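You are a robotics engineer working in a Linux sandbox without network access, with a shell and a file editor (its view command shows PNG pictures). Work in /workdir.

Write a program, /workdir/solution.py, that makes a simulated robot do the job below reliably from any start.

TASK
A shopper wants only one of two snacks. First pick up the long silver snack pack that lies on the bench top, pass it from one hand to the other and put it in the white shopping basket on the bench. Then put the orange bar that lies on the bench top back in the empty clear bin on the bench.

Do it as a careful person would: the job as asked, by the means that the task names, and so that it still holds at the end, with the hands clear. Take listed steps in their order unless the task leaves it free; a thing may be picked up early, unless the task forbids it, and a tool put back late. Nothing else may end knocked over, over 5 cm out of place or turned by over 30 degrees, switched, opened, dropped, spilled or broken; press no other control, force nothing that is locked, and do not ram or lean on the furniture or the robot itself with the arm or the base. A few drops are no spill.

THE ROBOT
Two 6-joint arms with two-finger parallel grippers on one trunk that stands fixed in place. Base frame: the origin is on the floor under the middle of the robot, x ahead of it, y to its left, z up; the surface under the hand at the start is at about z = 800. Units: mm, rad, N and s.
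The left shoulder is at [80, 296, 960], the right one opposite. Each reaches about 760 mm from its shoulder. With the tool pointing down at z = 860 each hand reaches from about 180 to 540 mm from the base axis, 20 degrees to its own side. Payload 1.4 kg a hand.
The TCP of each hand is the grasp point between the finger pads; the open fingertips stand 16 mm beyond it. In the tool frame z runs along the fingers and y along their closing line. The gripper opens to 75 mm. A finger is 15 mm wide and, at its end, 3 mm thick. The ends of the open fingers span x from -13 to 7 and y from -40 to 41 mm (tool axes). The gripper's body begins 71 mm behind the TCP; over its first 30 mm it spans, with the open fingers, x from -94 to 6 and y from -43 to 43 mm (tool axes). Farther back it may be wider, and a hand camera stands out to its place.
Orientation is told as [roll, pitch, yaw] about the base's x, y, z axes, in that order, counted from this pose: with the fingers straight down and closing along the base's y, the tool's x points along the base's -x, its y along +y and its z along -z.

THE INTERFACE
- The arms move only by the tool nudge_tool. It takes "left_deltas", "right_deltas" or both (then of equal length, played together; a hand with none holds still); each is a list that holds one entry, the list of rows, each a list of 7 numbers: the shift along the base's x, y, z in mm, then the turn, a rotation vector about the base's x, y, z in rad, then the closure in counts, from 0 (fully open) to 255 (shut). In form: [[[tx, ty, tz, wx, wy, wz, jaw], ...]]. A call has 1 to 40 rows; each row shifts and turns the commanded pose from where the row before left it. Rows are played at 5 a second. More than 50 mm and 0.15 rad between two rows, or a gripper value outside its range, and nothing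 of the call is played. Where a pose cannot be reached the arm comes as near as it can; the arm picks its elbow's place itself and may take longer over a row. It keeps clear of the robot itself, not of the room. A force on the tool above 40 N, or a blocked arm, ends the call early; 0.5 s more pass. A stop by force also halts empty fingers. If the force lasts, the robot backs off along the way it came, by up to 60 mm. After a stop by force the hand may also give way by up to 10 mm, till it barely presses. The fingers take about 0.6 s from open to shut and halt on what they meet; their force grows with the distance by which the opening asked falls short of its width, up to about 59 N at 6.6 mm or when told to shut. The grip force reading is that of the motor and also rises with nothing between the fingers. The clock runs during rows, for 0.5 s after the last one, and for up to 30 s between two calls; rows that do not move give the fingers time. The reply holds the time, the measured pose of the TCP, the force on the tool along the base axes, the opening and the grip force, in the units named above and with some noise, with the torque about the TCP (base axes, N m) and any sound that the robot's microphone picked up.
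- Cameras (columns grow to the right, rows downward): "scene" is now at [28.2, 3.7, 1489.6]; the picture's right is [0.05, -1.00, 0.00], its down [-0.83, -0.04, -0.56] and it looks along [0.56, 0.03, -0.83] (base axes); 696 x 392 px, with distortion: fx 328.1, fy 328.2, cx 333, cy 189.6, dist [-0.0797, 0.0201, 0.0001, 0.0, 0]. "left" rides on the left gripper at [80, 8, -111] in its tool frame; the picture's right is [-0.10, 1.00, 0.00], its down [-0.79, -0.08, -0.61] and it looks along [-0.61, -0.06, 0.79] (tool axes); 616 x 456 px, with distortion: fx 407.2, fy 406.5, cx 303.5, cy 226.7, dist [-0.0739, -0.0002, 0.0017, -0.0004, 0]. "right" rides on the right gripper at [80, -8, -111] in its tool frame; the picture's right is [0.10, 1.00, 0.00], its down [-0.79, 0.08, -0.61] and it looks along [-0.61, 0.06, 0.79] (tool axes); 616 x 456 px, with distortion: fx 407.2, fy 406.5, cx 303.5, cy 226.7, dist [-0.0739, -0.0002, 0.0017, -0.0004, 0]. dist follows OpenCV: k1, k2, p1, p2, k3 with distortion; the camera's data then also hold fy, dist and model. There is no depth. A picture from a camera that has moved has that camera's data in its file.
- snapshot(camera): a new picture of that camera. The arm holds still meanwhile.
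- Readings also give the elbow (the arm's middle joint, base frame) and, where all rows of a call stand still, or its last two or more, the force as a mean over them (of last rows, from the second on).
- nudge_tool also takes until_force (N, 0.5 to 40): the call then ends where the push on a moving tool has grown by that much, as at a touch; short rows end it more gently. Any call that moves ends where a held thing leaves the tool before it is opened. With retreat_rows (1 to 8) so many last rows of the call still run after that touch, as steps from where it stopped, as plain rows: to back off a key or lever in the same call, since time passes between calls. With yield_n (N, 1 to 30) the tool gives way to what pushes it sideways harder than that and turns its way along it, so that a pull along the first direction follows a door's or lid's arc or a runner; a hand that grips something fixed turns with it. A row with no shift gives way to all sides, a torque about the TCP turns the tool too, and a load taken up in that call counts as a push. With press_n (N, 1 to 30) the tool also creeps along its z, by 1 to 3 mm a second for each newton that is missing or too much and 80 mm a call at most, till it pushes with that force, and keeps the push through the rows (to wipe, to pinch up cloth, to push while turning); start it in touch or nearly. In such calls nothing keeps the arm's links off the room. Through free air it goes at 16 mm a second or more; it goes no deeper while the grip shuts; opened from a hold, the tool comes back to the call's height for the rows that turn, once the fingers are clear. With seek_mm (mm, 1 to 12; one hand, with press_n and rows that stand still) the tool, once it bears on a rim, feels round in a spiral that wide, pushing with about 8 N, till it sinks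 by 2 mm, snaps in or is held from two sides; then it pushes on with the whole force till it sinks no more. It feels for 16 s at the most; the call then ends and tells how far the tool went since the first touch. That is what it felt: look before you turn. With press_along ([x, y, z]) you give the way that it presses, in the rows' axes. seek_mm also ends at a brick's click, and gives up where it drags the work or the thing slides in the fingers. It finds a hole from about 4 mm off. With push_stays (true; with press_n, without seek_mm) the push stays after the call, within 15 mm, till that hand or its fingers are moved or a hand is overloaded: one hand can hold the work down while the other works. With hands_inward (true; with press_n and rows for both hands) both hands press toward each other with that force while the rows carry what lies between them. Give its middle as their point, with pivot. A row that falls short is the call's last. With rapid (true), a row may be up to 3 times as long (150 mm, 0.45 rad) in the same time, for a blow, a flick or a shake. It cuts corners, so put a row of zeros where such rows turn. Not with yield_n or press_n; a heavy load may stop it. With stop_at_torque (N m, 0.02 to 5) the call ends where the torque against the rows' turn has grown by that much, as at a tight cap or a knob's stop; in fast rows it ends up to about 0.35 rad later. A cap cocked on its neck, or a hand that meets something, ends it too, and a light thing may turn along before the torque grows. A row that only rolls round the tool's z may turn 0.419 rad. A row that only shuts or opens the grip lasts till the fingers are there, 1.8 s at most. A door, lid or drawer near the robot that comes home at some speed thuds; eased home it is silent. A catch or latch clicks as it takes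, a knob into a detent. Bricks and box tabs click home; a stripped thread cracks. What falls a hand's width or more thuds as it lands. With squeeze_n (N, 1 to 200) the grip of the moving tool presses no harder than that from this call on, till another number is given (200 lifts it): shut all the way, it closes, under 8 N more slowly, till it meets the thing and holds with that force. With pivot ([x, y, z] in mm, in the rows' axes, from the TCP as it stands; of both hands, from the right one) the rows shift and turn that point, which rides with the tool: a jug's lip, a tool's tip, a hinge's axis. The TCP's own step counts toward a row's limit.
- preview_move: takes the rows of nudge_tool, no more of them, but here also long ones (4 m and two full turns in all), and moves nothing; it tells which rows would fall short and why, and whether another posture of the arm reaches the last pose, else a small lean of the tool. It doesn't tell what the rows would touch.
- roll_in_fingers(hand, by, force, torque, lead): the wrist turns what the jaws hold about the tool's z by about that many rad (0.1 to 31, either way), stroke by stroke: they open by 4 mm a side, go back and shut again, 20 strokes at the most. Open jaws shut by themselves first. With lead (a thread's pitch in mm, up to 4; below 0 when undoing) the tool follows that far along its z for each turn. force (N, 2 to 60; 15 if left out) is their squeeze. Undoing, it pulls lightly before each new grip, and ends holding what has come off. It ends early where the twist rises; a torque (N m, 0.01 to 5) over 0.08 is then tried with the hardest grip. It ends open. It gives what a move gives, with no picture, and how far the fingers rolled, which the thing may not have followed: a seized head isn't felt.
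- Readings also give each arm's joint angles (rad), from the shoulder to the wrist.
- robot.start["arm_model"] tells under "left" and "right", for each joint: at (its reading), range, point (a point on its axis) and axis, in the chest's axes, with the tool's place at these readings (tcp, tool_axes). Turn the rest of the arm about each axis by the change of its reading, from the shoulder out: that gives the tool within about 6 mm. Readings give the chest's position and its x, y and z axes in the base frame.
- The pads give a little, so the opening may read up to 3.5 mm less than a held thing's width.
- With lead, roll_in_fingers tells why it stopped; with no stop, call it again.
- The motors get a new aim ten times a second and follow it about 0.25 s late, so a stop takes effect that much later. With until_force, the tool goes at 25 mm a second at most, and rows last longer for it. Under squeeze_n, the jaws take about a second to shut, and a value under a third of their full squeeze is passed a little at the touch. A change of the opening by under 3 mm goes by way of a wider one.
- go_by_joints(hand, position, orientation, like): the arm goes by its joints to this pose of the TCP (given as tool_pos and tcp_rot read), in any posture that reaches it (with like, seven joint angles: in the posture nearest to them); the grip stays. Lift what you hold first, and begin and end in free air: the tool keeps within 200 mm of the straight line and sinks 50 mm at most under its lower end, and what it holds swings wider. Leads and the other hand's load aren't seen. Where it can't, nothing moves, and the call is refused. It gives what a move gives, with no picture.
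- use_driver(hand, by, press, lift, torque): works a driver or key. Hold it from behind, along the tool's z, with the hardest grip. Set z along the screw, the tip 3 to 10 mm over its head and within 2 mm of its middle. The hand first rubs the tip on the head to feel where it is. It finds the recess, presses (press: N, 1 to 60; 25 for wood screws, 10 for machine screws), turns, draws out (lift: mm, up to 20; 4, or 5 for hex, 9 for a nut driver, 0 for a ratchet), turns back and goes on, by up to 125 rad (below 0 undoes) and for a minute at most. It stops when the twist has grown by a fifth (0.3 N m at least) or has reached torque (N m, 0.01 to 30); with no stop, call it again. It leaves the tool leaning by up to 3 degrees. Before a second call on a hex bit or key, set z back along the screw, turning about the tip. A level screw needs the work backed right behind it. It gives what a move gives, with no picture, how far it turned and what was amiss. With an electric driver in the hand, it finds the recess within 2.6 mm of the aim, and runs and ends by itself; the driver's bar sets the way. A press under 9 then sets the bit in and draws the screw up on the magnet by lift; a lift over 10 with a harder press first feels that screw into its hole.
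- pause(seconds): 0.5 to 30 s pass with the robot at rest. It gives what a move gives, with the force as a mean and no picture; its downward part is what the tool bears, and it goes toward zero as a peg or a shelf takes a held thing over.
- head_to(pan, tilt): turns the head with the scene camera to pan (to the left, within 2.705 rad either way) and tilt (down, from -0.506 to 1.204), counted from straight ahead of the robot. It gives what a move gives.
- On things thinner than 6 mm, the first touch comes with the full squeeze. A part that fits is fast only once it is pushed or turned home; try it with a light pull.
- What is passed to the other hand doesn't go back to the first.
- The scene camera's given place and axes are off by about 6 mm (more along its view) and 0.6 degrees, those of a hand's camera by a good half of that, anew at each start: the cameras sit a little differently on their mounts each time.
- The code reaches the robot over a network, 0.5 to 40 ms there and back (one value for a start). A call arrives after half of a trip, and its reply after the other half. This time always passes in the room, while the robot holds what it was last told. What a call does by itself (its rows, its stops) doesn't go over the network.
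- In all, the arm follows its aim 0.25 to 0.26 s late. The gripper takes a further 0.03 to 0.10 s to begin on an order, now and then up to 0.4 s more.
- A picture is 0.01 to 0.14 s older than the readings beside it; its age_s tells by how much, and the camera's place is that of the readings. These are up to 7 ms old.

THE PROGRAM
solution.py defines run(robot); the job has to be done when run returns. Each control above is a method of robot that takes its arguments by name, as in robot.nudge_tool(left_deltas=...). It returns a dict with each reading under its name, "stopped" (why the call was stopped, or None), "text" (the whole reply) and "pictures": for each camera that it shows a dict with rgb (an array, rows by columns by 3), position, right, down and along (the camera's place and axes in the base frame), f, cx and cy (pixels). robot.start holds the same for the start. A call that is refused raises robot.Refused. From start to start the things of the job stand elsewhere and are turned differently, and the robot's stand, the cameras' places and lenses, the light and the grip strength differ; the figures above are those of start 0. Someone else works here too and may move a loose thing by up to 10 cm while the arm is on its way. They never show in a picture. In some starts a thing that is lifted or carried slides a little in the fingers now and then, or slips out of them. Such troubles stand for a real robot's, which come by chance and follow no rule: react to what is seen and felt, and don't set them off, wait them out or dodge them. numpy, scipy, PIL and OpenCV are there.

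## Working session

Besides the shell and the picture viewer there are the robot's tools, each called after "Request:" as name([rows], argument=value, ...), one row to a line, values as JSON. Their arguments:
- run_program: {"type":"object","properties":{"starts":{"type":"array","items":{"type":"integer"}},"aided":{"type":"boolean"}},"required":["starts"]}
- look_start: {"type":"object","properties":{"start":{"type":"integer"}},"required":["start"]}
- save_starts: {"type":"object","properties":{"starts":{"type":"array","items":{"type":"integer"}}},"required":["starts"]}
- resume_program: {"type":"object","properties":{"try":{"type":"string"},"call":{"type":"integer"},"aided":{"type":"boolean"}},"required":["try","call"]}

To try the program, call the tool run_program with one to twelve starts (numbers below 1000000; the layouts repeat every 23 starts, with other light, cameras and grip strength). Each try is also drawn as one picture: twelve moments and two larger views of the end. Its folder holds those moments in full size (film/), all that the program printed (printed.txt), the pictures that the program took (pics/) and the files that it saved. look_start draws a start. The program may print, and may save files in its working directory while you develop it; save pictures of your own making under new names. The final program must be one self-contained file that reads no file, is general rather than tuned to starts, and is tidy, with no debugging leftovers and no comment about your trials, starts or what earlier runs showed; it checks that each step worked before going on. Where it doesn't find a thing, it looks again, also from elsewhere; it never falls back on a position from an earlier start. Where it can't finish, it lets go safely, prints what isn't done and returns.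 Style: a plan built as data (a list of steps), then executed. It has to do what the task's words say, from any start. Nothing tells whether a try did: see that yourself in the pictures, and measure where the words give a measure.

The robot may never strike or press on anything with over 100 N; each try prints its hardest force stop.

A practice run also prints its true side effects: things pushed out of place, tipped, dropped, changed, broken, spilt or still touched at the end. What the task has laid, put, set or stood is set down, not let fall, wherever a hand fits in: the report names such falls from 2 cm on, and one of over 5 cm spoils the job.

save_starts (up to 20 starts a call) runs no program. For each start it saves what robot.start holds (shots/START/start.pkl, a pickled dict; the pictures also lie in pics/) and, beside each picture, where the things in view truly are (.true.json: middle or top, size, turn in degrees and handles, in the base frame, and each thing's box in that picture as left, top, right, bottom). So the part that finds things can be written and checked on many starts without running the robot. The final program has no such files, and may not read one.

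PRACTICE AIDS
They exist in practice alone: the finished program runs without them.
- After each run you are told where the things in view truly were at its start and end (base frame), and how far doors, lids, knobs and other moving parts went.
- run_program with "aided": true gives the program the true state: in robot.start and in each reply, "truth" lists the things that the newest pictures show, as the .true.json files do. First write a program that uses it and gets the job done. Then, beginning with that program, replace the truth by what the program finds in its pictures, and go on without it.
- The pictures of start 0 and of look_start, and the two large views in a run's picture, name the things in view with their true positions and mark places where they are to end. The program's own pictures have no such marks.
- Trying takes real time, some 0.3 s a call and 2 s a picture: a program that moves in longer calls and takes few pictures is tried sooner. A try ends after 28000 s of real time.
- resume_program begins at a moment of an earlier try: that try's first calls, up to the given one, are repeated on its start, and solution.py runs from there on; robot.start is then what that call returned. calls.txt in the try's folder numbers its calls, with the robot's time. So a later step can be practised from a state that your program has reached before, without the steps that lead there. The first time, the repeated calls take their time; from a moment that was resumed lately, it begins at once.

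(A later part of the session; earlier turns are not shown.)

View /workdir/dev/m0.png

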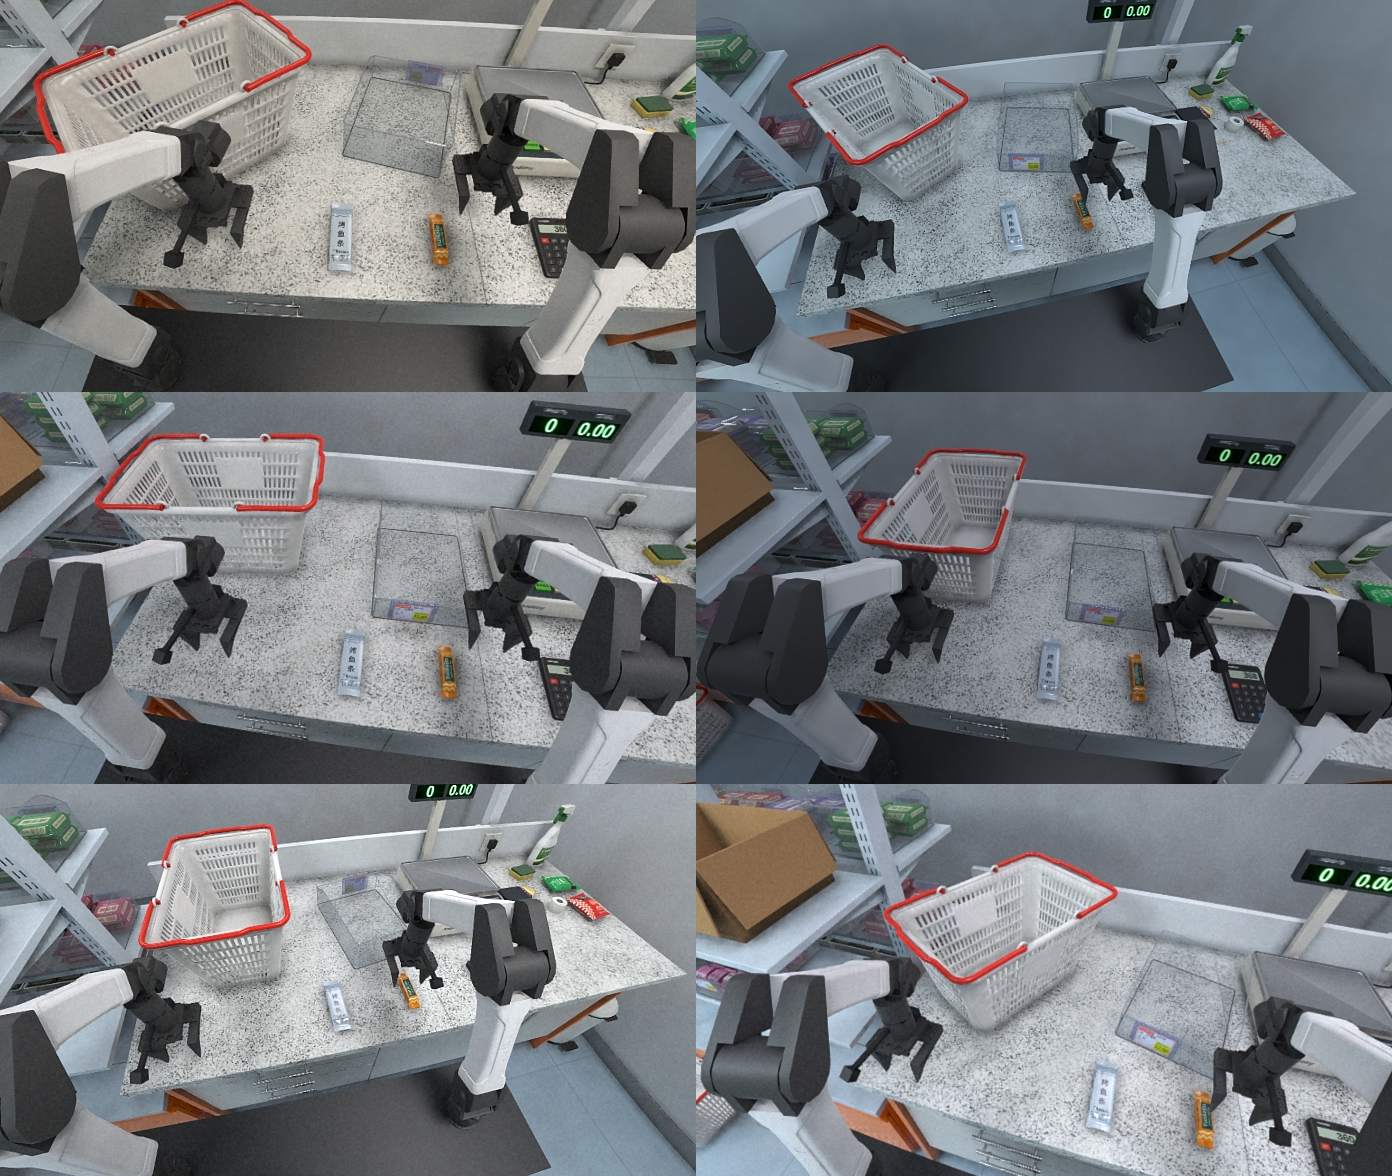

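View /workdir/dev/m1.png

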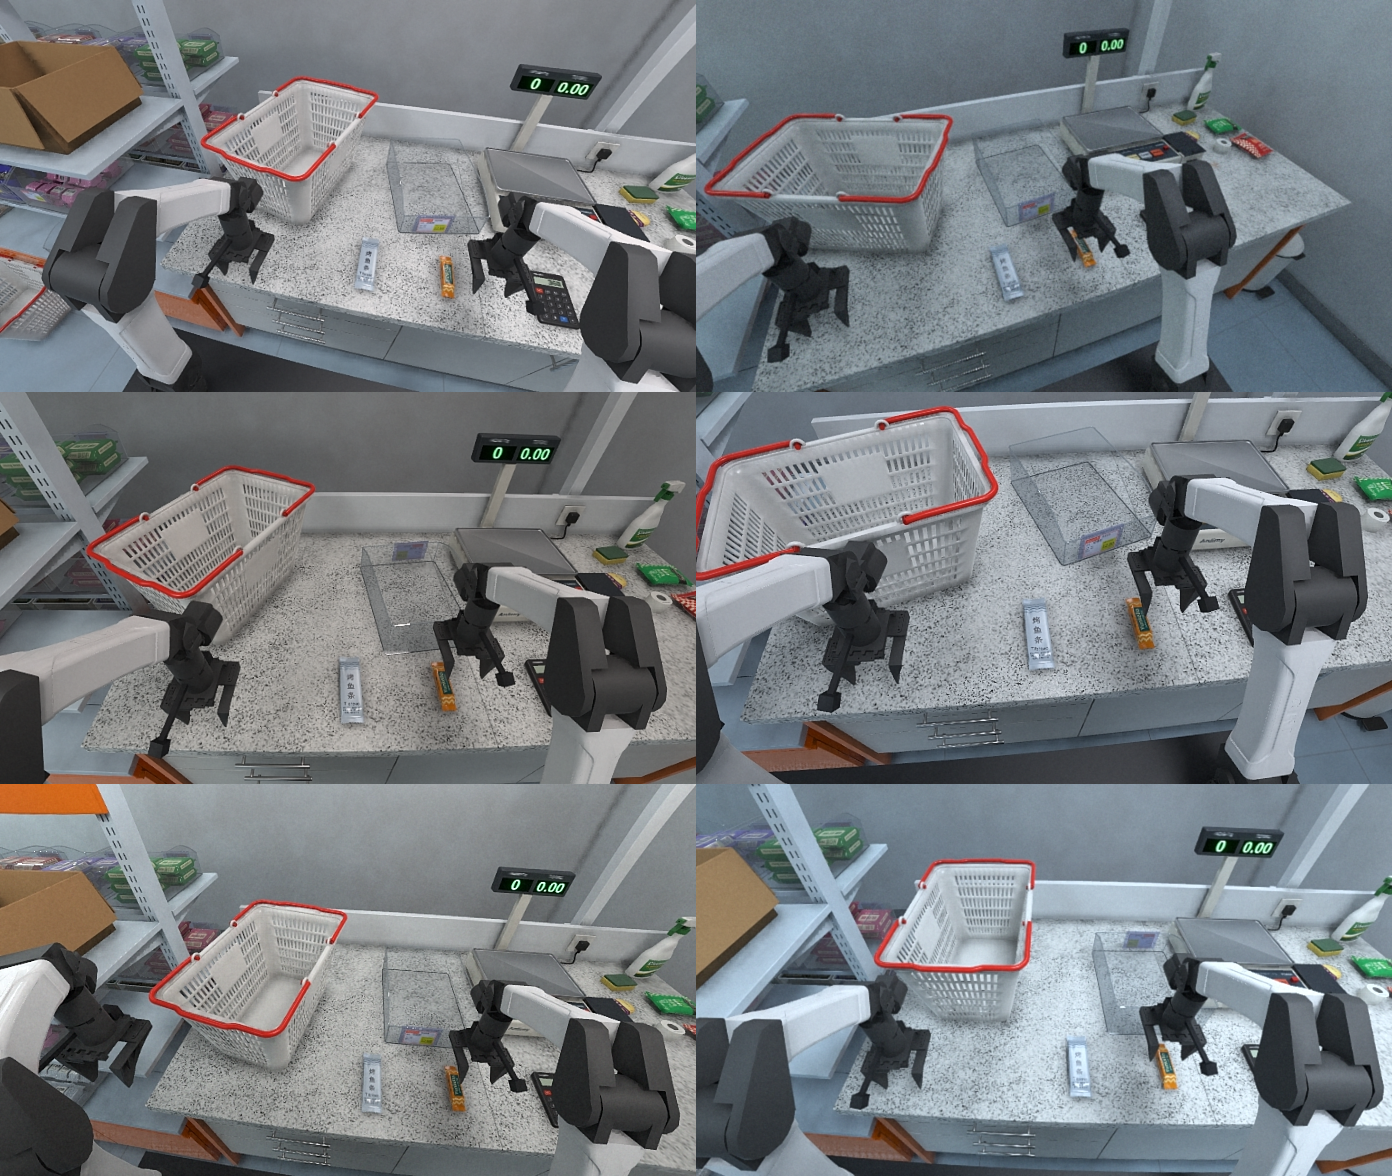

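View /workdir/dev/m2.png

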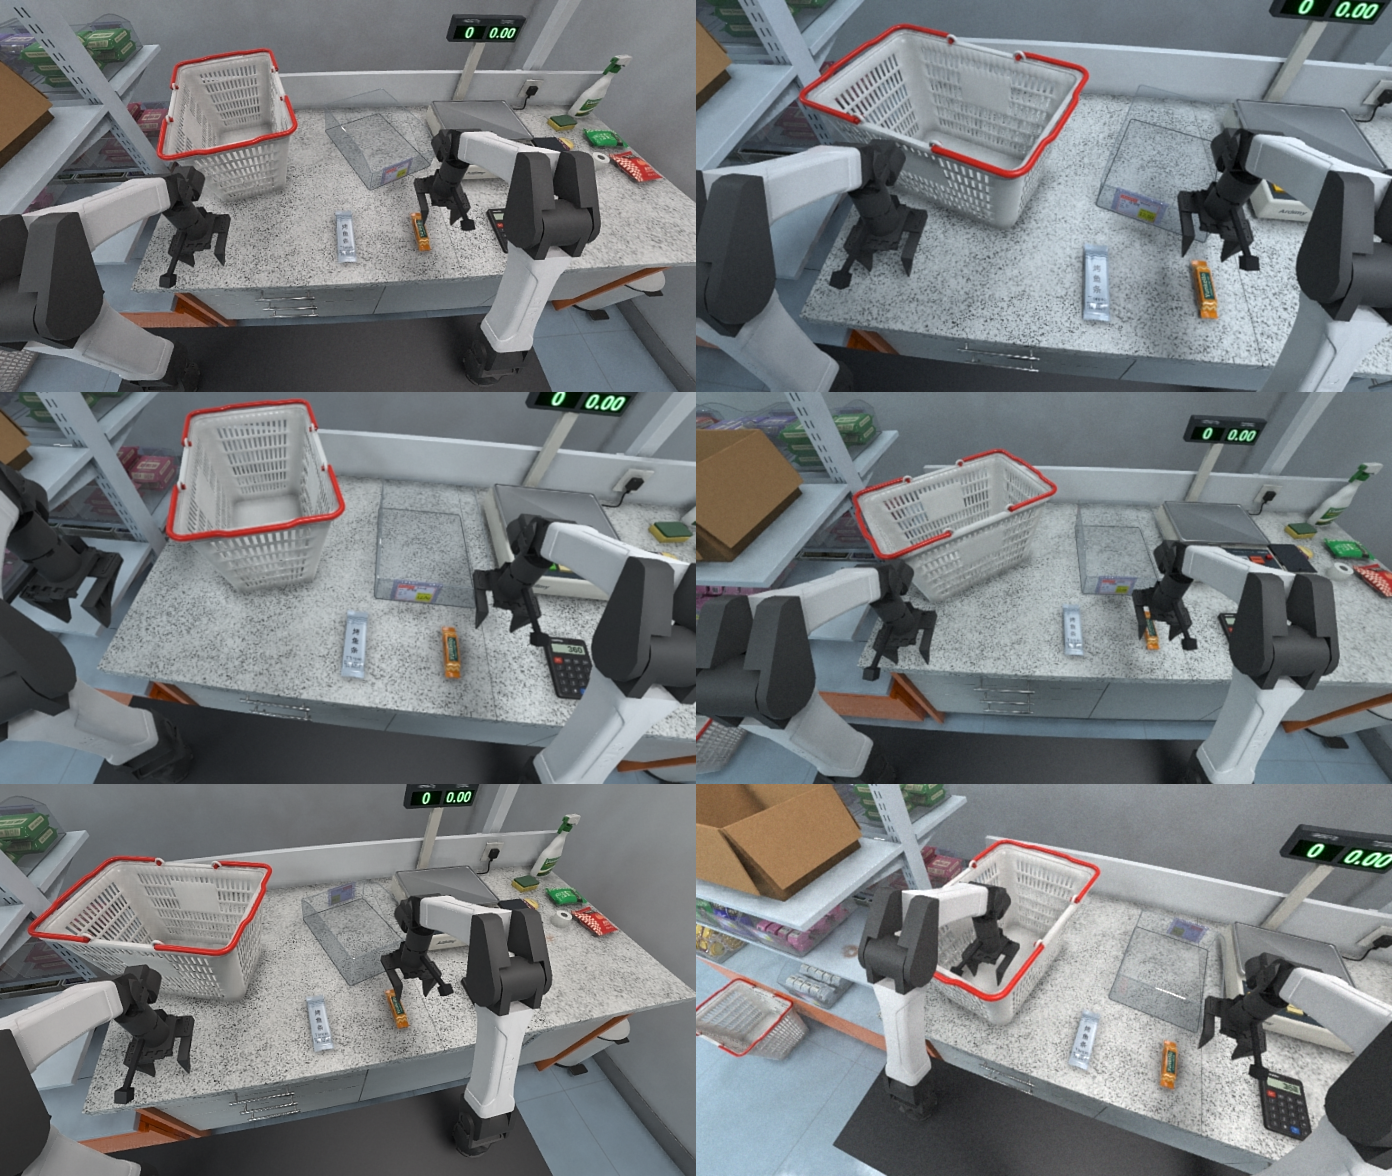

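View /workdir/dev/m3.png

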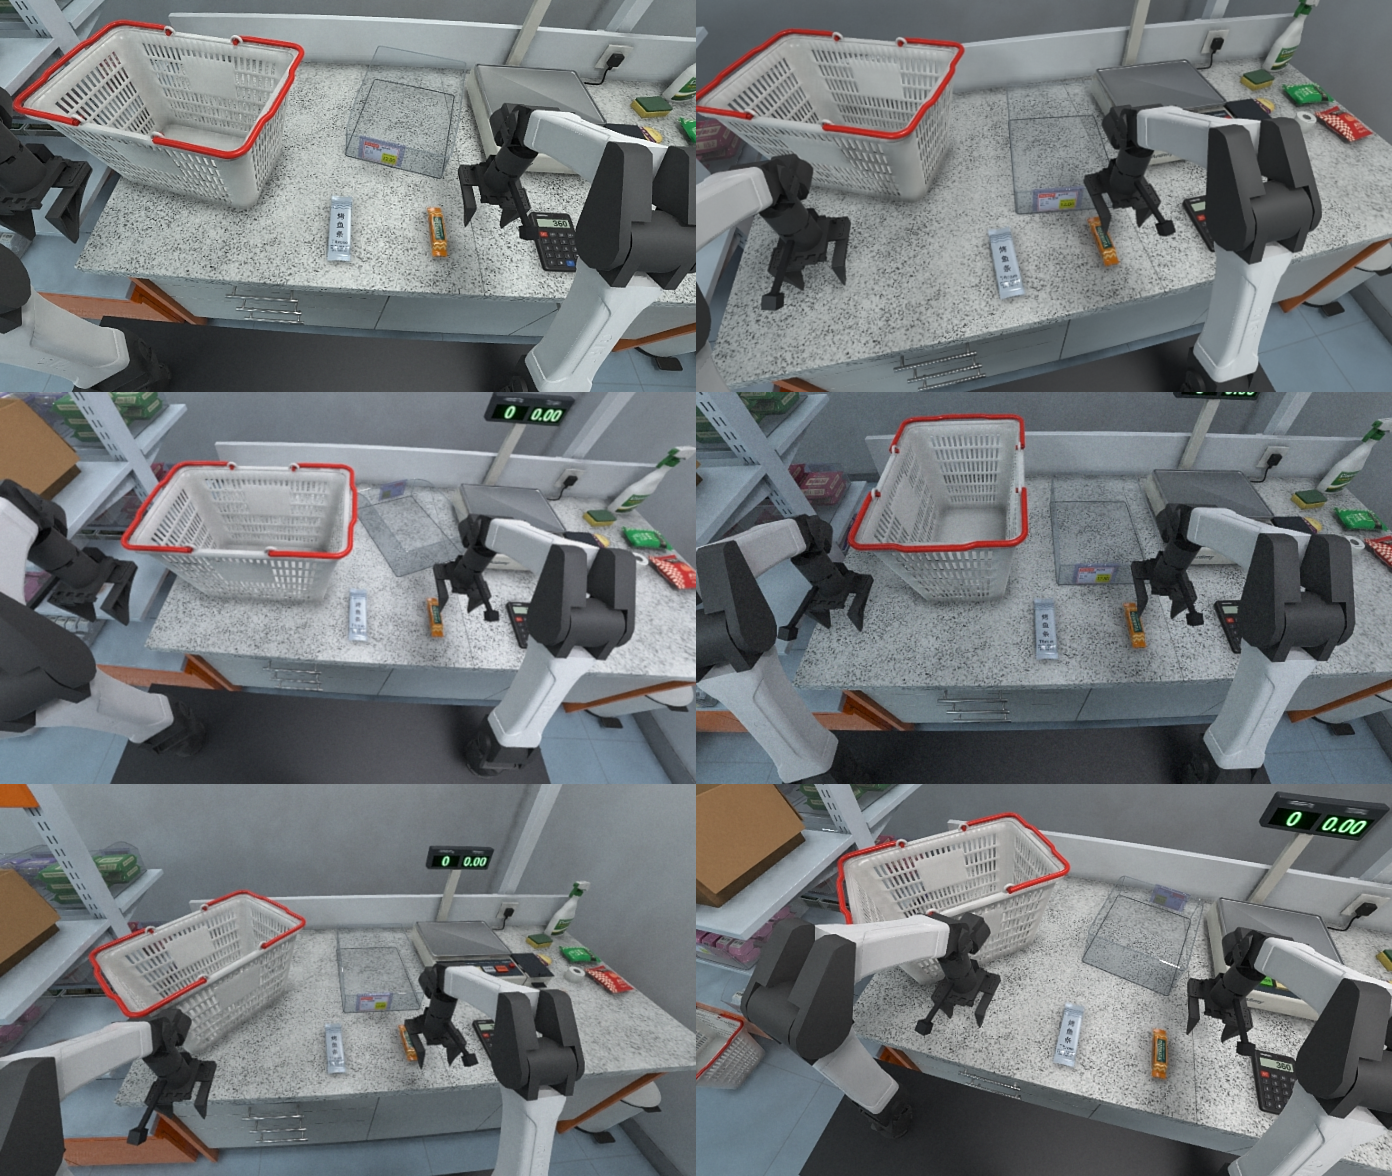

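```bash
cd /workdir && cat > dev/common.py <<'E'
import pickle, json, numpy as np, cv2
from PIL import Image
def load(s):
    d=pickle.load(open(f'/workdir/shots/{s}/start.pkl','rb'))
    T={}
    for c in ['left','right','scene']:
        for t in json.load(open(f'/workdir/shots/{s}/pics/000_{c}.true.json'))['things']: T[t['name']]=t
    return d,T
def project(p,P):
    P=np.asarray(P,float)-p['position']
    z=P@np.asarray(p['along']); x=P@np.asarray(p['right'])/z; y=P@np.asarray(p['down'])/z
    k1,k2,p1,p2,k3=p['dist']; r=x*x+y*y; g=1+k1*r+k2*r*r+k3*r**3
    return np.stack([p['f']*(x*g+2*p1*x*y+p2*(r+2*x*x))+p['cx'], p['fy']*(y*g+p1*(r+2*y*y)+2*p2*x*y)+p['cy']],-1)
def plane_view(p,o,ax,ay,us,vs):
    U,V=np.meshgrid(us,vs)
    P=np.asarray(o,float)+U[...,None]*np.asarray(ax,float)+V[...,None]*np.asarray(ay,float)
    uv=project(p,P).astype(np.float32)
    return cv2.remap(p['rgb'],uv[...,0],uv[...,1],cv2.INTER_CUBIC)
def loadpic(path):
    p=json.load(open(path[:-4]+'.json'))
    for k in ('position','right','down','along','dist'): p[k]=np.array(p[k],float)
    p['rgb']=np.array(Image.open(path).convert('RGB'))
    return p
E
cat > dev/b1.py <<'E'
from common import *
acc=[]
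for s in range(40):
    d,T=load(s); b=T['bench shopping basket']; a=np.radians(b['yaw'])
    ax=np.array([np.cos(a),np.sin(a),0]); ay=np.array([-np.sin(a),np.cos(a),0])
    acc.append(plane_view(d['pictures']['scene'],[*b['centre'][:2],1077],ax,ay,np.arange(-300,300),np.arange(-220,220)))
    if s in(10,14,17,22): print(s,d['left_tcp_rot'],d['left_joint angles'],d['left_wrist_force'],d['right_tcp_rot'],d['right_wrist_force'])
    if s in (3,4):
        for n in T:
            if 'handle' in n or 'flap' in n: print(T[n])
        print(b)
m=np.median(acc,0).astype(np.uint8)
Image.fromarray(np.vstack([np.hstack([m,acc[13]]),np.hstack([acc[14],acc[18]])])).save('o.png')
E
cd dev && python3 b1.py
```

```text
{'name': 'left basket handle', 'centre': [517.0, 316.0, 1077.0], 'handles': [[470.0, 316.0, 1078.0]], 'moves': 'turns', 'axis': [0.0, 1.0, 0.0], 'pivot': [638.0, 315.0, 1076.0], 'now': -0.0, 'shut_open': [0.0, 120.0], 'box': [161, 106, 313, 163]}
{'name': 'bench shopping basket', 'centre': [726.0, 315.0, 935.0], 'size': [496.0, 336.0, 271.0], 'yaw': 0.0, 'tilt': 0, 'foot_top_z': [800.0, 1071.0], 'box': [167, 60, 329, 211]}
{'name': 'right basket handle', 'centre': [523.0, 159.0, 1077.0], 'handles': [[476.0, 158.0, 1078.0]], 'moves': 'turns', 'axis': [-0.02, 1.0, 0.0], 'pivot': [644.0, 161.0, 1076.0], 'now': -0.0, 'shut_open': [0.0, 120.0], 'box': [138, 96, 291, 166]}
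{'name': 'bench shopping basket', 'centre': [732.0, 163.0, 935.0], 'size': [496.0, 336.0, 271.0], 'yaw': -179.0, 'tilt': 0, 'foot_top_z': [800.0, 1071.0], 'box': [144, 45, 288, 205]}
10 [0.007, 0.002, 0.003] [-0.632, 0.024, 0.0, 1.585, 1.531, 1.578, -0.627] [0.0, -0.3, -0.9] [0.005, -0.009, 0.0] [-0.5, -0.4, -0.2]
14 [0.004, 0.002, 0.005] [-0.632, 0.024, 0.0, 1.585, 1.531, 1.574, -0.627] [0.4, 0.1, 0.6] [0.007, 0.002, 0.0] [-1.0, 0.2, -0.5]
17 [-0.005, -0.026, 0.0] [-0.005, 0.463, 0.0, 1.611, 1.042, 1.566, -0.005] [0.2, -0.3, 0.1] [-0.007, 0.017, 0.0] [-0.5, 0.1, -0.2]
22 [0.005, -0.004, -0.01] [0.005, 0.159, 0.0, 2.098, 0.881, 1.576, -0.005] [-0.5, -0.1, -0.5] [0.007, -0.002, 0.004] [0.5, -0.4, 0.0]
```

View /workdir/dev/o.png

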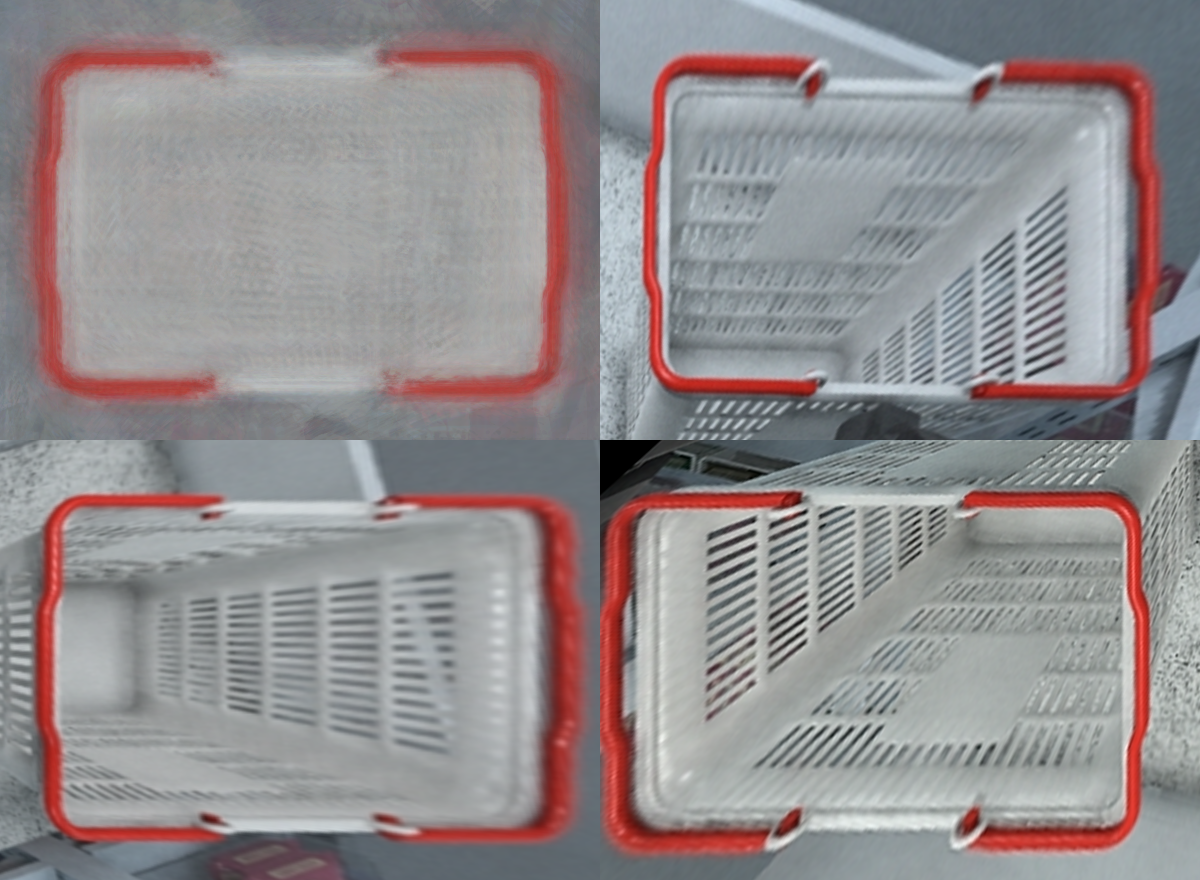

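Request:
look_start(start=19)

```text
time_s: 0.0
left_tool_pos: [396.5, 300.2, 884.4]
left_tcp_rot: [0.01, 0.003, -0.009]
left_wrist_force: [-0.5, 0.1, -0.3]
left_moment: [-0.01, 0.0, -0.02]
left_finger_gap: 75.0
left_finger_force: 0.1
left_joint angles: [0.005, 0.468, 0.0, 1.628, 1.047, 1.581, -0.003]
left_elbow: [198.9, 298.9, 1196.0]
right_tool_pos: [394.2, -297.8, 884.1]
right_tcp_rot: [0.005, 0.012, 0.009]
right_wrist_force: [0.0, 0.7, 0.1]
right_moment: [0.0, -0.02, 0.0]
right_finger_gap: 75.0
right_finger_force: 0.1
right_joint angles: [0.005, 0.469, 0.0, 1.628, 1.056, 1.566, -0.003]
right_elbow: [199.0, -298.9, 1194.8]
chest position: [-0.0, 0.0, 959.9]
chest axes: [[1.0, 0.0, 0.0], [0.0, 1.0, 0.0], [0.0, 0.0, 1.0]]
head pan, tilt: [-0.223, 0.885]
pictures: runs/003_start19/pics/000_scene.png, runs/003_start19/pics/000_right.png, runs/003_start19/pics/000_left.png
```

```bash
cd /workdir && cat > solution.py <<'E'
import numpy as np, pickle
def show(tag,r):
    print(tag, r['time_s'], r['stopped'], 'L',r['left_tool_pos'],r['left_tcp_rot'],r['left_wrist_force'],'R',r['right_tool_pos'],r['right_tcp_rot'],r['right_wrist_force'], list(r['pictures']))
def run(robot):
    r=robot.start; show('start',r); print(r.get('truth'))
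    up=[[0,0,30,0,0,0,0]]*4
    r=robot.nudge_tool(left_deltas=[up],right_deltas=[up]); show('up',r); print(r['text']); print(list(r))
    for i in range(3):
        r=robot.nudge_tool(right_deltas=[[[0]*7]]); show('zero',r)
    for i in range(4):
        r=robot.nudge_tool(right_deltas=[[[0,0,2,0,0,0,0]]]); show('+2z',r)
    for i in range(4):
        r=robot.nudge_tool(right_deltas=[[[0,0,-2,0,0,0,0]]]); show('-2z',r)
    for i in range(4):
        r=robot.nudge_tool(right_deltas=[[[0,2,0,0,0,0,0]]]); show('+2y',r)
    p=robot.preview_move(right_deltas=[[[0,0,0,0,0,0,0]]]); print(p)
    p=robot.preview_move(right_deltas=[[[0,0,200,0,0,0,0]]]); print(p)
    r=robot.head_to(pan=0,tilt=0.9); show('head',r)
    r=robot.snapshot(camera='scene'); print(r['text'],list(r))
    r=robot.nudge_tool(left_deltas=[[[0,-10,5,-.1,0,0,0]]*15],right_deltas=[[[0,10,0,0,-.05,0,0]]*15]); show('turn',r); print(r['text'])
    r=robot.snapshot(camera='left')
    r=robot.snapshot(camera='scene')
    r=robot.nudge_tool(right_deltas=[[[10,0,10,0,-.055,0,0]]*15]); show('turn',r); print(r['text'])
    r=robot.snapshot(camera='left')
    r=robot.snapshot(camera='scene')
    r=robot.pause(seconds=0.5); print(r['text'])
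E
```

```text
(no output)
```

Request:
run_program(starts=[2], aided=true)

```text
start 2: the program ran to its end; ended at 21 s after 27 calls; force stops 0; side effects: none; picture: runs/004_start2/film.png
truly, at the start (base frame, mm): dried fish pack middle [360.0, 0.0, 810.0], turned -90.0 degrees; bench shopping basket middle [704.0, 382.0, 935.0], turned -84.0 degrees; crisp bar middle [360.0, -220.0, 814.0], turned -90.0 degrees; rose cake bin middle [669.0, -170.0, 862.0], turned -90.0 degrees; calculator middle [350.0, -500.0, 810.0], turned -90.0 degrees; bars key middle [592.0, -418.0, 880.0], slid to -0.0 (shut 0.0, open 3.0); bags key middle [592.0, -468.0, 880.0], slid to -0.0 (shut 0.0, open 3.0); crackers key middle [592.0, -517.0, 880.0], slid to -0.0 (shut 0.0, open 3.0); second bench drawer middle [490.0, 204.0, 564.0], slid to 0.0 (shut 0.0, open 455.0); price scale middle [761.0, -590.0, 992.0], turned -90.0 degrees
truly, at the end (base frame, mm): dried fish pack middle [360.0, 0.0, 810.0], turned -90.0 degrees; bench shopping basket middle [704.0, 382.0, 935.0], turned -84.0 degrees; crisp bar middle [360.0, -220.0, 814.0], turned -90.0 degrees; rose cake bin middle [669.0, -170.0, 862.0], turned -90.0 degrees; right basket handle middle [725.0, 174.0, 1077.0], turned to -0.0 degrees (shut 0.0, open 120.0); bars key middle [592.0, -418.0, 880.0], slid to -0.0 (shut 0.0, open 3.0); bags key middle [592.0, -468.0, 880.0], slid to -0.0 (shut 0.0, open 3.0)
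truly, parts that move: bars key slides from 0 (shut) to 3 (open) mm: -0 at the start, -0 to -0 on the way, -0 at the end; bags key slides from 0 (shut) to 3 (open) mm: -0 at the start, -0 to -0 on the way, -0 at the end; crackers key slides from 0 (shut) to 3 (open) mm: -0 at the start, -0 to -0 on the way, -0 at the end; second bench drawer slides from 0 (shut) to 455 (open) mm: 0 at the start, 0 to 0 on the way, 0 at the end; right basket handle turns from 0 (shut) to 120 (open) degrees: -0 at the start, -0 to -0 on the way, -0 at the end; tare key slides from 0 (shut) to 3 (open) mm: -0 at the start, -0 to -0 on the way, -0 at the end; print key slides from 0 (shut) to 3 (open) mm: -0 at the start, -0 to -0 on the way, -0 at the end
, 305.0, 1219.1]
left hand out of reach, approached as far as the arm can: row 15 (row 15: joint 4 at its end (1 is at the shoulder); short by 4.0 mm and 0.052 rad)
right_tool_pos: [399.1, -139.4, 1002.2]
right_tcp_rot: [-0.005, -0.74, 0.017]
right_wrist_force: [4.7, 2.3, 2.9]
right_moment: [-0.06, 0.15, 0.12]
right_finger_gap: 74.9
right_finger_force: 0.0
right_joint angles: [0.553, -0.051, 0.0, 1.904, 0.623, 1.927, 0.414]
right_elbow: [66.2, -296.0, 1223.9]
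left joints allow a turn about the tool's z of: [1.396, -2.443]
right joints allow a turn about the tool's z of: [1.571, -2.618]
chest position: [-0.0, -0.1, 960.0]
chest axes: [[1.0, 0.0, 0.0], [0.0, 1.0, 0.0], [0.0, 0.0, 1.0]]
head pan, tilt: [-0.002, 0.899]
turn 20.4 None L [311.4, 156.5, 1074.4] [-1.431, -0.056, 0.014] [0.0, -1.7, 0.1] R [546.0, -139.4, 1152.2] [-1.836, -1.562, 1.845] [-3.1, -1.6, 0.3] []
time_s: 20.4
left_tool_pos: [311.4, 156.5, 1074.4]
left_tcp_rot: [-1.431, -0.056, 0.014]
left_wrist_force: [0.0, -1.7, 0.1]
left_moment: [0.09, -0.25, -0.03]
left_finger_gap: 74.9
left_finger_force: 0.0
left_joint angles: [-0.073, 0.195, 0.0, 1.813, 1.489, 0.148, -0.417]
left_elbow: [131.1, 305.0, 1219.1]
right_tool_pos: [546.0, -139.4, 1152.2]
right_tcp_rot: [-1.836, -1.562, 1.845]
right_wrist_force: [-3.1, -1.6, 0.3]
right_moment: [0.02, 0.13, -0.04]
right_finger_gap: 74.9
right_finger_force: 0.0
right_joint angles: [0.463, 0.047, 0.0, 1.876, -0.354, 2.025, -0.01]
right_elbow: [89.0, -285.0, 1223.9]
right joints allow a turn about the tool's z of: [1.92, -1.92]
chest position: [-0.0, -0.1, 960.0]
chest axes: [[1.0, 0.0, 0.0], [0.0, 1.0, 0.0], [0.0, 0.0, 1.0]]
head pan, tilt: [-0.002, 0.899]
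time_s: 21.4
left_tool_pos: [311.4, 156.4, 1074.4]
left_tcp_rot: [-1.431, -0.056, 0.014]
left_wrist_force: [-0.2, -2.0, 0.4]
left_mean force: [0.37, -2.11, 0.26]
left_moment: [0.07, -0.25, -0.01]
left_finger_gap: 74.9
left_finger_force: 0.0
left_joint angles: [-0.073, 0.195, 0.0, 1.815, 1.489, 0.148, -0.417]
left_elbow: [131.1, 305.0, 1219.1]
right_tool_pos: [546.0, -139.5, 1152.4]
right_tcp_rot: [-1.862, -1.562, 1.871]
right_wrist_force: [-3.4, -1.2, -0.4]
right_mean force: [-3.11, -0.8, -0.67]
right_moment: [0.0, 0.07, -0.02]
right_finger_gap: 74.9
right_finger_force: 0.0
right_joint angles: [0.463, 0.047, 0.0, 1.874, -0.354, 2.026, -0.009]
right_elbow: [89.0, -285.0, 1223.9]
chest position: [-0.0, -0.1, 960.0]
chest axes: [[1.0, 0.0, 0.0], [0.0, 1.0, 0.0], [0.0, 0.0, 1.0]]
head pan, tilt: [-0.002, 0.899]
```

```bash
cd /workdir/runs/004_start2 && ls . pics film && cut -c1-420 printed.txt | head -52 | grep -v "^left_\|^right_\|^chest"; head -5 calls.txt
```

```text
.:
calls.txt
film
film.png
pics
printed.txt
solution.py

film:
00_0s.png
01_6s.png
02_6s.png
03_11s.png
04_11s.png
05_13s.png
06_13s.png
07_17s.png
08_17s.png
09_20s.png
10_20s.png
11_21s.png

pics:
000_left.json
000_left.png
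000_right.json
000_right.png
000_scene.json
000_scene.png
022_scene.json
022_scene.png
024_left.json
024_left.png
025_scene.json
025_scene.png
027_left.json
027_left.png
028_scene.json
028_scene.png
start 0.0 None L [307.4, 302.5, 885.1] [0.005, -0.009, 0.0] [0.2, 0.6, -1.8] R [398.6, -297.4, 884.2] [0.007, -0.007, 0.009] [0.1, 0.9, 0.7] ['scene', 'right', 'left']
[{'name': 'dried fish pack', 'centre': [360.0, 0.0, 810.0], 'size': [49.0, 20.0, 166.0], 'yaw': -90.0, 'tilt': 90, 'foot_top_z': [800.0, 820.0]}, {'name': 'bench shopping basket', 'centre': [704.0, 382.0, 935.0], 'size': [496.0, 336.0, 271.0], 'yaw': -84.0, 'tilt': 0, 'foot_top_z': [800.0, 1071.0]}, {'name': 'crisp bar', 'centre': [360.0, -220.0, 814.0], 'size': [30.0, 28.0, 125.0], 'yaw': -90.0, 'tilt': 90, 'foot_to
up 1.3 None L [306.6, 302.3, 1000.4] [0.005, 0.005, 0.0] [-0.4, 0.4, -3.1] R [396.6, -297.1, 1001.3] [0.007, -0.002, 0.01] [-5.6, -0.7, -3.0] []
time_s: 1.3
left joints allow a turn about the tool's z of: [2.094, -2.094]
right joints allow a turn about the tool's z of: [2.094, -2.094]
head pan, tilt: [0.136, 0.885]
['stopped', 'text', 'time_s', 'left_tool_pos', 'left_tcp_rot', 'left_wrist_force', 'left_moment', 'left_finger_gap', 'left_finger_force', 'left_joint angles', 'left_elbow', 'right_tool_pos', 'right_tcp_rot', 'right_wrist_force', 'right_moment', 'right_finger_gap', 'right_finger_force', 'right_joint angles', 'right_elbow', "left joints allow a turn about the tool's z of", "right joints allow a turn about the tool's z 
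zero 2.0 None L [306.8, 302.4, 1000.4] [0.005, 0.005, 0.0] [0.4, -0.1, -2.4] R [396.7, -297.1, 1001.5] [0.007, -0.004, 0.01] [-3.0, 0.5, -2.9] []
zero 2.8 None L [306.8, 302.4, 1000.5] [0.005, 0.003, 0.0] [0.2, 1.0, -2.1] R [396.7, -297.1, 1001.5] [0.007, -0.004, 0.01] [-2.5, 0.9, -2.2] []
zero 3.5 None L [306.8, 302.4, 1000.5] [0.005, 0.003, 0.0] [-0.5, -0.1, -2.5] R [396.7, -297.1, 1001.5] [0.007, -0.004, 0.01] [-2.8, -1.0, -2.1] []
+2z 4.2 None L [306.9, 302.4, 1000.5] [0.005, 0.003, 0.0] [-0.5, 0.5, -1.7] R [397.4, -296.7, 1004.7] [0.007, -0.008, 0.011] [-3.4, -0.9, -2.7] []
+2z 4.9 None L [306.9, 302.4, 1000.6] [0.005, 0.003, 0.0] [0.5, 0.2, -0.8] R [397.7, -296.9, 1007.8] [0.007, -0.01, 0.009] [-4.6, 0.7, -2.9] []
+2z 5.6 None L [306.9, 302.4, 1000.6] [0.005, 0.003, 0.0] [0.1, 0.0, -1.6] R [399.0, -297.0, 1010.2] [0.007, -0.018, 0.011] [-5.8, 0.9, -3.1] []
+2z 6.3 None L [306.9, 302.4, 1000.7] [0.005, 0.003, 0.0] [0.2, -0.2, -1.9] R [399.3, -297.2, 1010.8] [0.007, -0.021, 0.009] [-0.8, 0.5, 0.0] []
-2z 7.0 None L [307.0, 302.3, 1000.7] [0.005, 0.003, 0.0] [0.5, -0.5, -1.8] R [399.6, -296.7, 1010.5] [0.007, -0.021, 0.01] [-3.1, -0.6, -1.9] []
-2z 7.7 None L [307.0, 302.3, 1000.7] [0.005, 0.003, 0.0] [-0.2, 0.3, -1.6] R [399.9, -297.6, 1010.4] [0.007, -0.023, 0.009] [5.1, 0.6, 3.1] []
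-2z 8.6 None L [307.0, 302.3, 1000.8] [0.005, 0.003, 0.0] [1.0, 0.3, -1.3] R [398.1, -296.0, 1008.1] [0.007, -0.012, 0.012] [-6.4, -0.3, -2.4] []
-2z 9.3 None L [307.0, 302.3, 1000.8] [0.005, 0.003, 0.0] [0.3, 0.9, -1.2] R [398.4, -296.7, 1007.2] [0.007, -0.012, 0.01] [1.6, 0.2, 1.2] []
+2y 10.0 None L [307.0, 302.3, 1000.8] [0.005, 0.002, 0.0] [-0.1, 0.1, -2.0] R [398.6, -296.1, 1007.1] [0.007, -0.012, 0.012] [0.8, 0.2, 1.7] []
+2y 10.7 None L [307.1, 302.3, 1000.9] [0.005, 0.002, 0.0] [0.2, 0.0, -2.0] R [398.4, -294.9, 1007.1] [0.007, -0.012, 0.01] [2.1, 0.0, 1.9] []
+2y 11.4 None L [307.1, 302.3, 1000.9] [0.005, 0.002, 0.0] [-0.5, 0.6, -1.8] R [398.2, -292.6, 1006.9] [0.007, -0.012, 0.012] [0.3, -0.7, 0.1] []
+2y 12.1 None L [307.1, 302.3, 1000.9] [0.005, 0.002, 0.0] [0.1, 0.2, -1.3] R [398.1, -290.7, 1006.7] [0.007, -0.012, 0.01] [-0.3, 0.2, 0.6] []
{'stopped': None, 'text': 'every row is in reach', 'every row is in reach': '', 'truth': [{'name': 'dried fish pack', 'centre': [360.0, 0.0, 810.0], 'size': [49.0, 20.0, 166.0], 'yaw': -90.0, 'tilt': 90, 'foot_top_z': [800.0, 820.0]}, {'name': 'bench shopping basket', 'centre': [704.0, 382.0, 935.0], 'size': [496.0, 336.0, 271.0], 'yaw': -84.0, 'tilt': 0, 'foot_top_z': [800.0, 1071.0]}, {'name': 'crisp bar', 'centre'
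{'stopped': None, 'text': 'right hand would fall short: row 1 (row 1: joint 4 at its end (1 is at the shoulder); short by 194.0 mm and 0.0 rad; no clear posture reaches the last pose from here)', 'right hand would fall short': 'row 1 (row 1: joint 4 at its end (1 is at the shoulder); short by 194.0 mm and 0.0 rad; no clear posture reaches the last pose from here)', 'truth': [{'name': 'dried fish pack', 'centre': [360
head 13.2 None L [306.9, 302.3, 1000.9] [0.005, 0.002, 0.0] [-0.6, -0.7, -1.6] R [398.1, -290.7, 1006.6] [0.007, -0.012, 0.01] [-0.5, -1.0, 0.1] []
taken ['stopped', 'text', 'taken', 'truth', 'pictures']
turn 16.8 None L [311.5, 156.5, 1074.6] [-1.431, -0.056, 0.014] [1.3, -1.2, 0.8] R [399.1, -139.4, 1002.2] [-0.005, -0.74, 0.017] [4.7, 2.3, 2.9] []
time_s: 16.8
1 1.3 s nudge_tool
2 2.0 s nudge_tool
3 2.8 s nudge_tool
4 3.5 s nudge_tool
5 4.2 s nudge_tool
```

View /workdir/runs/004_start2/film.png

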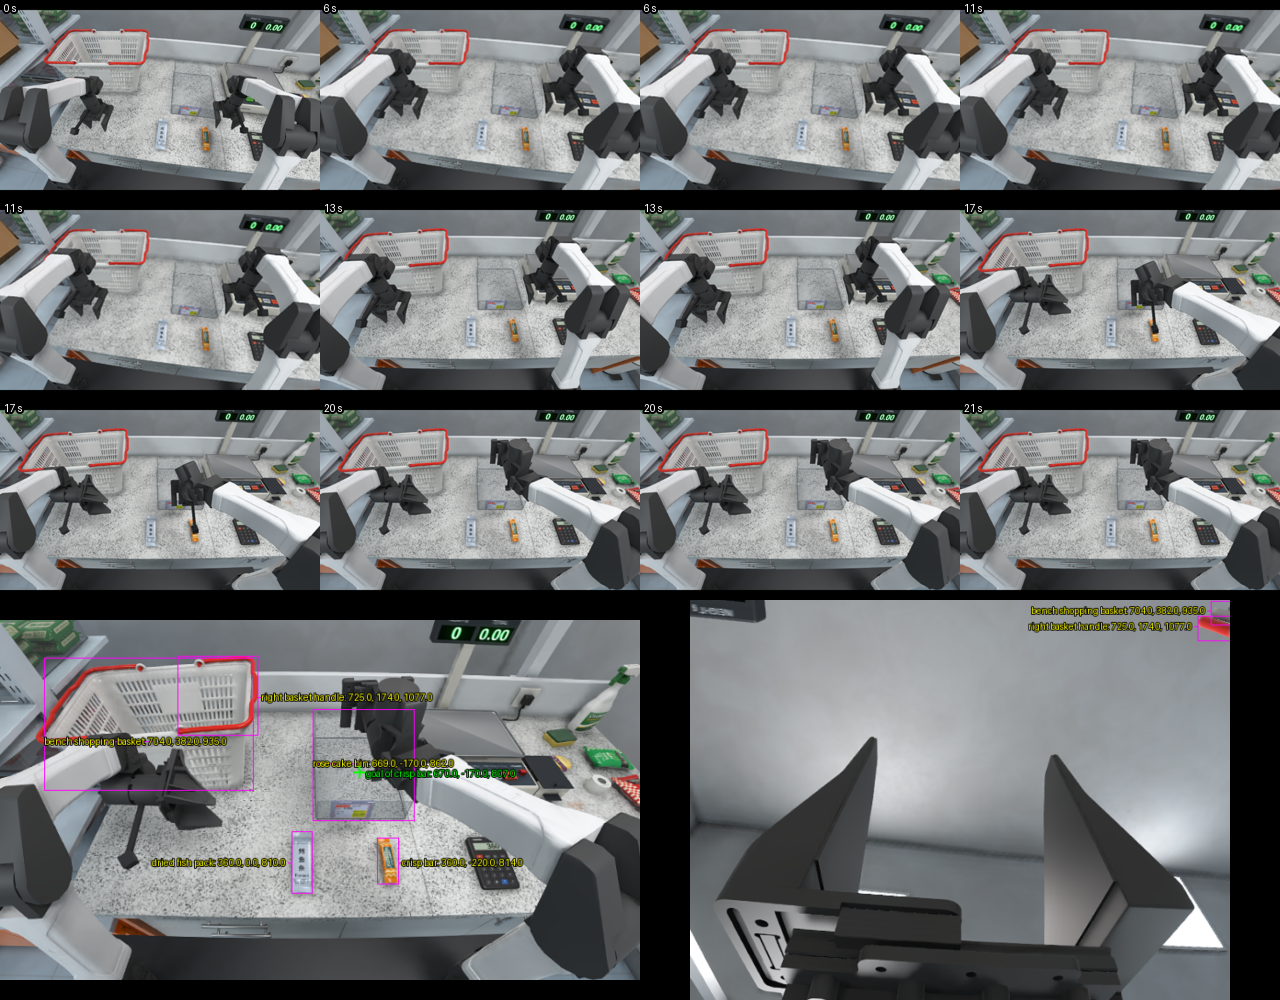

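```bash
cd /workdir/dev && cat > g1.py <<'E'
from common import *
from scipy.spatial.transform import Rotation as Ro
R0=np.diag([-1.,1,-1])
p=loadpic('../runs/004_start2/pics/025_scene.png')
R=Ro.from_euler('xyz',[-1.431,-0.056,0.014]).as_matrix()@R0; t=np.array([311.4,156.5,1074.4])
us=np.arange(-330,40,.5); vs=np.arange(-170,150,.5)
im=plane_view(p,t,R[:,2],R[:,0],us,vs)
im=(255*(im/255.)**.55).astype(np.uint8)
for z in range(-300,40,50):
    cv2.line(im,(int((z+330)*2),0),(int((z+330)*2),640),(255,255,0),1); cv2.putText(im,str(z),(int((z+330)*2),12),0,.4,(255,0,0))
for x in range(-150,150,50):
    cv2.line(im,(0,int((x+170)*2)),(740,int((x+170)*2)),(255,255,0),1); cv2.putText(im,str(x),(0,int((x+170)*2)),0,.4,(255,0,0))
q=loadpic('../runs/004_start2/pics/024_left.png')['rgb']
q=np.rot90(q); q=np.pad(q,((0,24),(0,0),(0,0)))
Image.fromarray(np.hstack([im,q])).save('o.png')
E
python3 g1.py
```

```text
(no output)
```

View /workdir/dev/o.png

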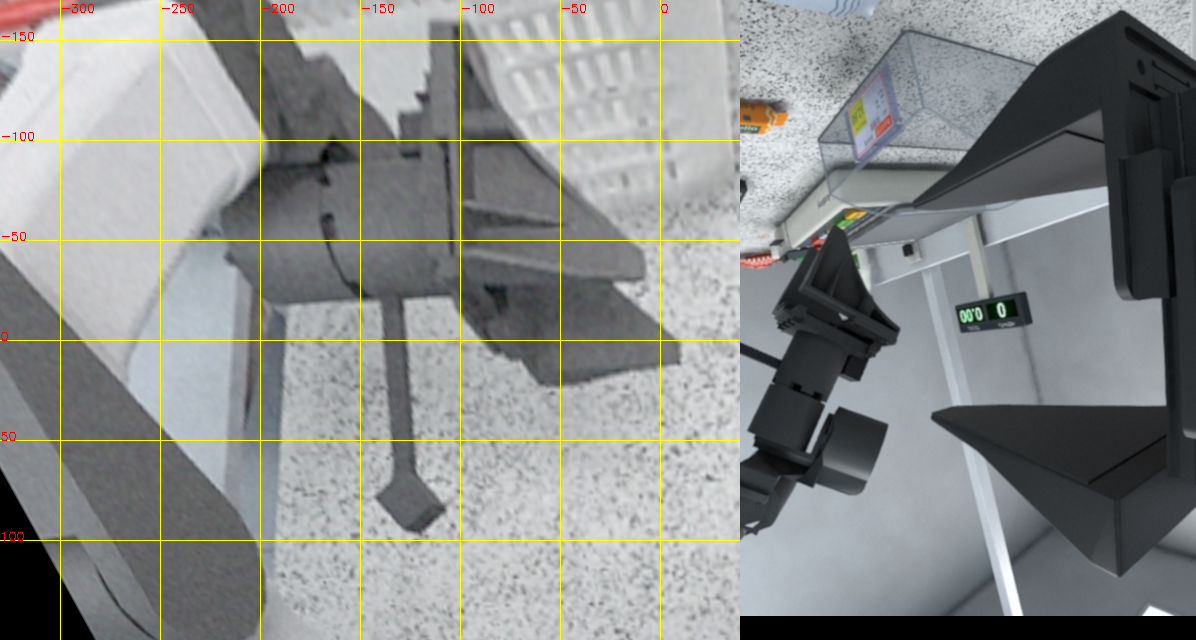

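```bash
cd /workdir/dev && cat > b2.py <<'E'
from common import *
def grid(im,W,H):
    im=im.copy()
    for x in range(-250,251,50):
        for y in range(-200,201,50):
            cv2.circle(im,(x+W,y+H),1,(255,0,0) if (x%100 or y%100) else (0,0,255),-1)
    return im
rows=[]
r=[]
for s in (13,17,21):
    d,T=load(s); b=T['bench shopping basket']; a=np.radians(b['yaw'])
    ax=np.array([np.cos(a),np.sin(a),0]); ay=np.array([-np.sin(a),np.cos(a),0])
    r.append(grid(plane_view(d['pictures']['scene'],[*b['centre'][:2],802],ax,ay,np.arange(-230,230),np.arange(-170,170)),230,170))
rows.append(np.hstack(r)); r=[]
for s in (9,18,0):
    d,T=load(s); b=T['rose cake bin']; a=np.radians(b['yaw']); p=d['pictures']['scene']
    ax=np.array([np.cos(a),np.sin(a),0]); ay=np.array([-np.sin(a),np.cos(a),0])
    c=project(p,b['centre']); k=3
    M=np.array([[k,0,230-k*c[0]],[0,k,230-k*c[1]]])
    im=cv2.warpAffine(p['rgb'],M,(460,460),flags=cv2.INTER_CUBIC)
    for sx in(-1,1):
        for sy in(-1,1):
            for sz in (-1,1):
                u=project(p,np.array(b['centre'])+sx*133*ax+sy*179.5*ay+[0,0,62*sz]); u=M@[*u,1]
                cv2.circle(im,tuple(int(v) for v in u),2,(255,0,0) if sy>0 else (0,160,0),-1)
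    r.append(im)
rows.append(np.hstack(r))
Image.fromarray(np.vstack(rows)).save('o.png')
E
python3 b2.py
```

```text
(no output)
```

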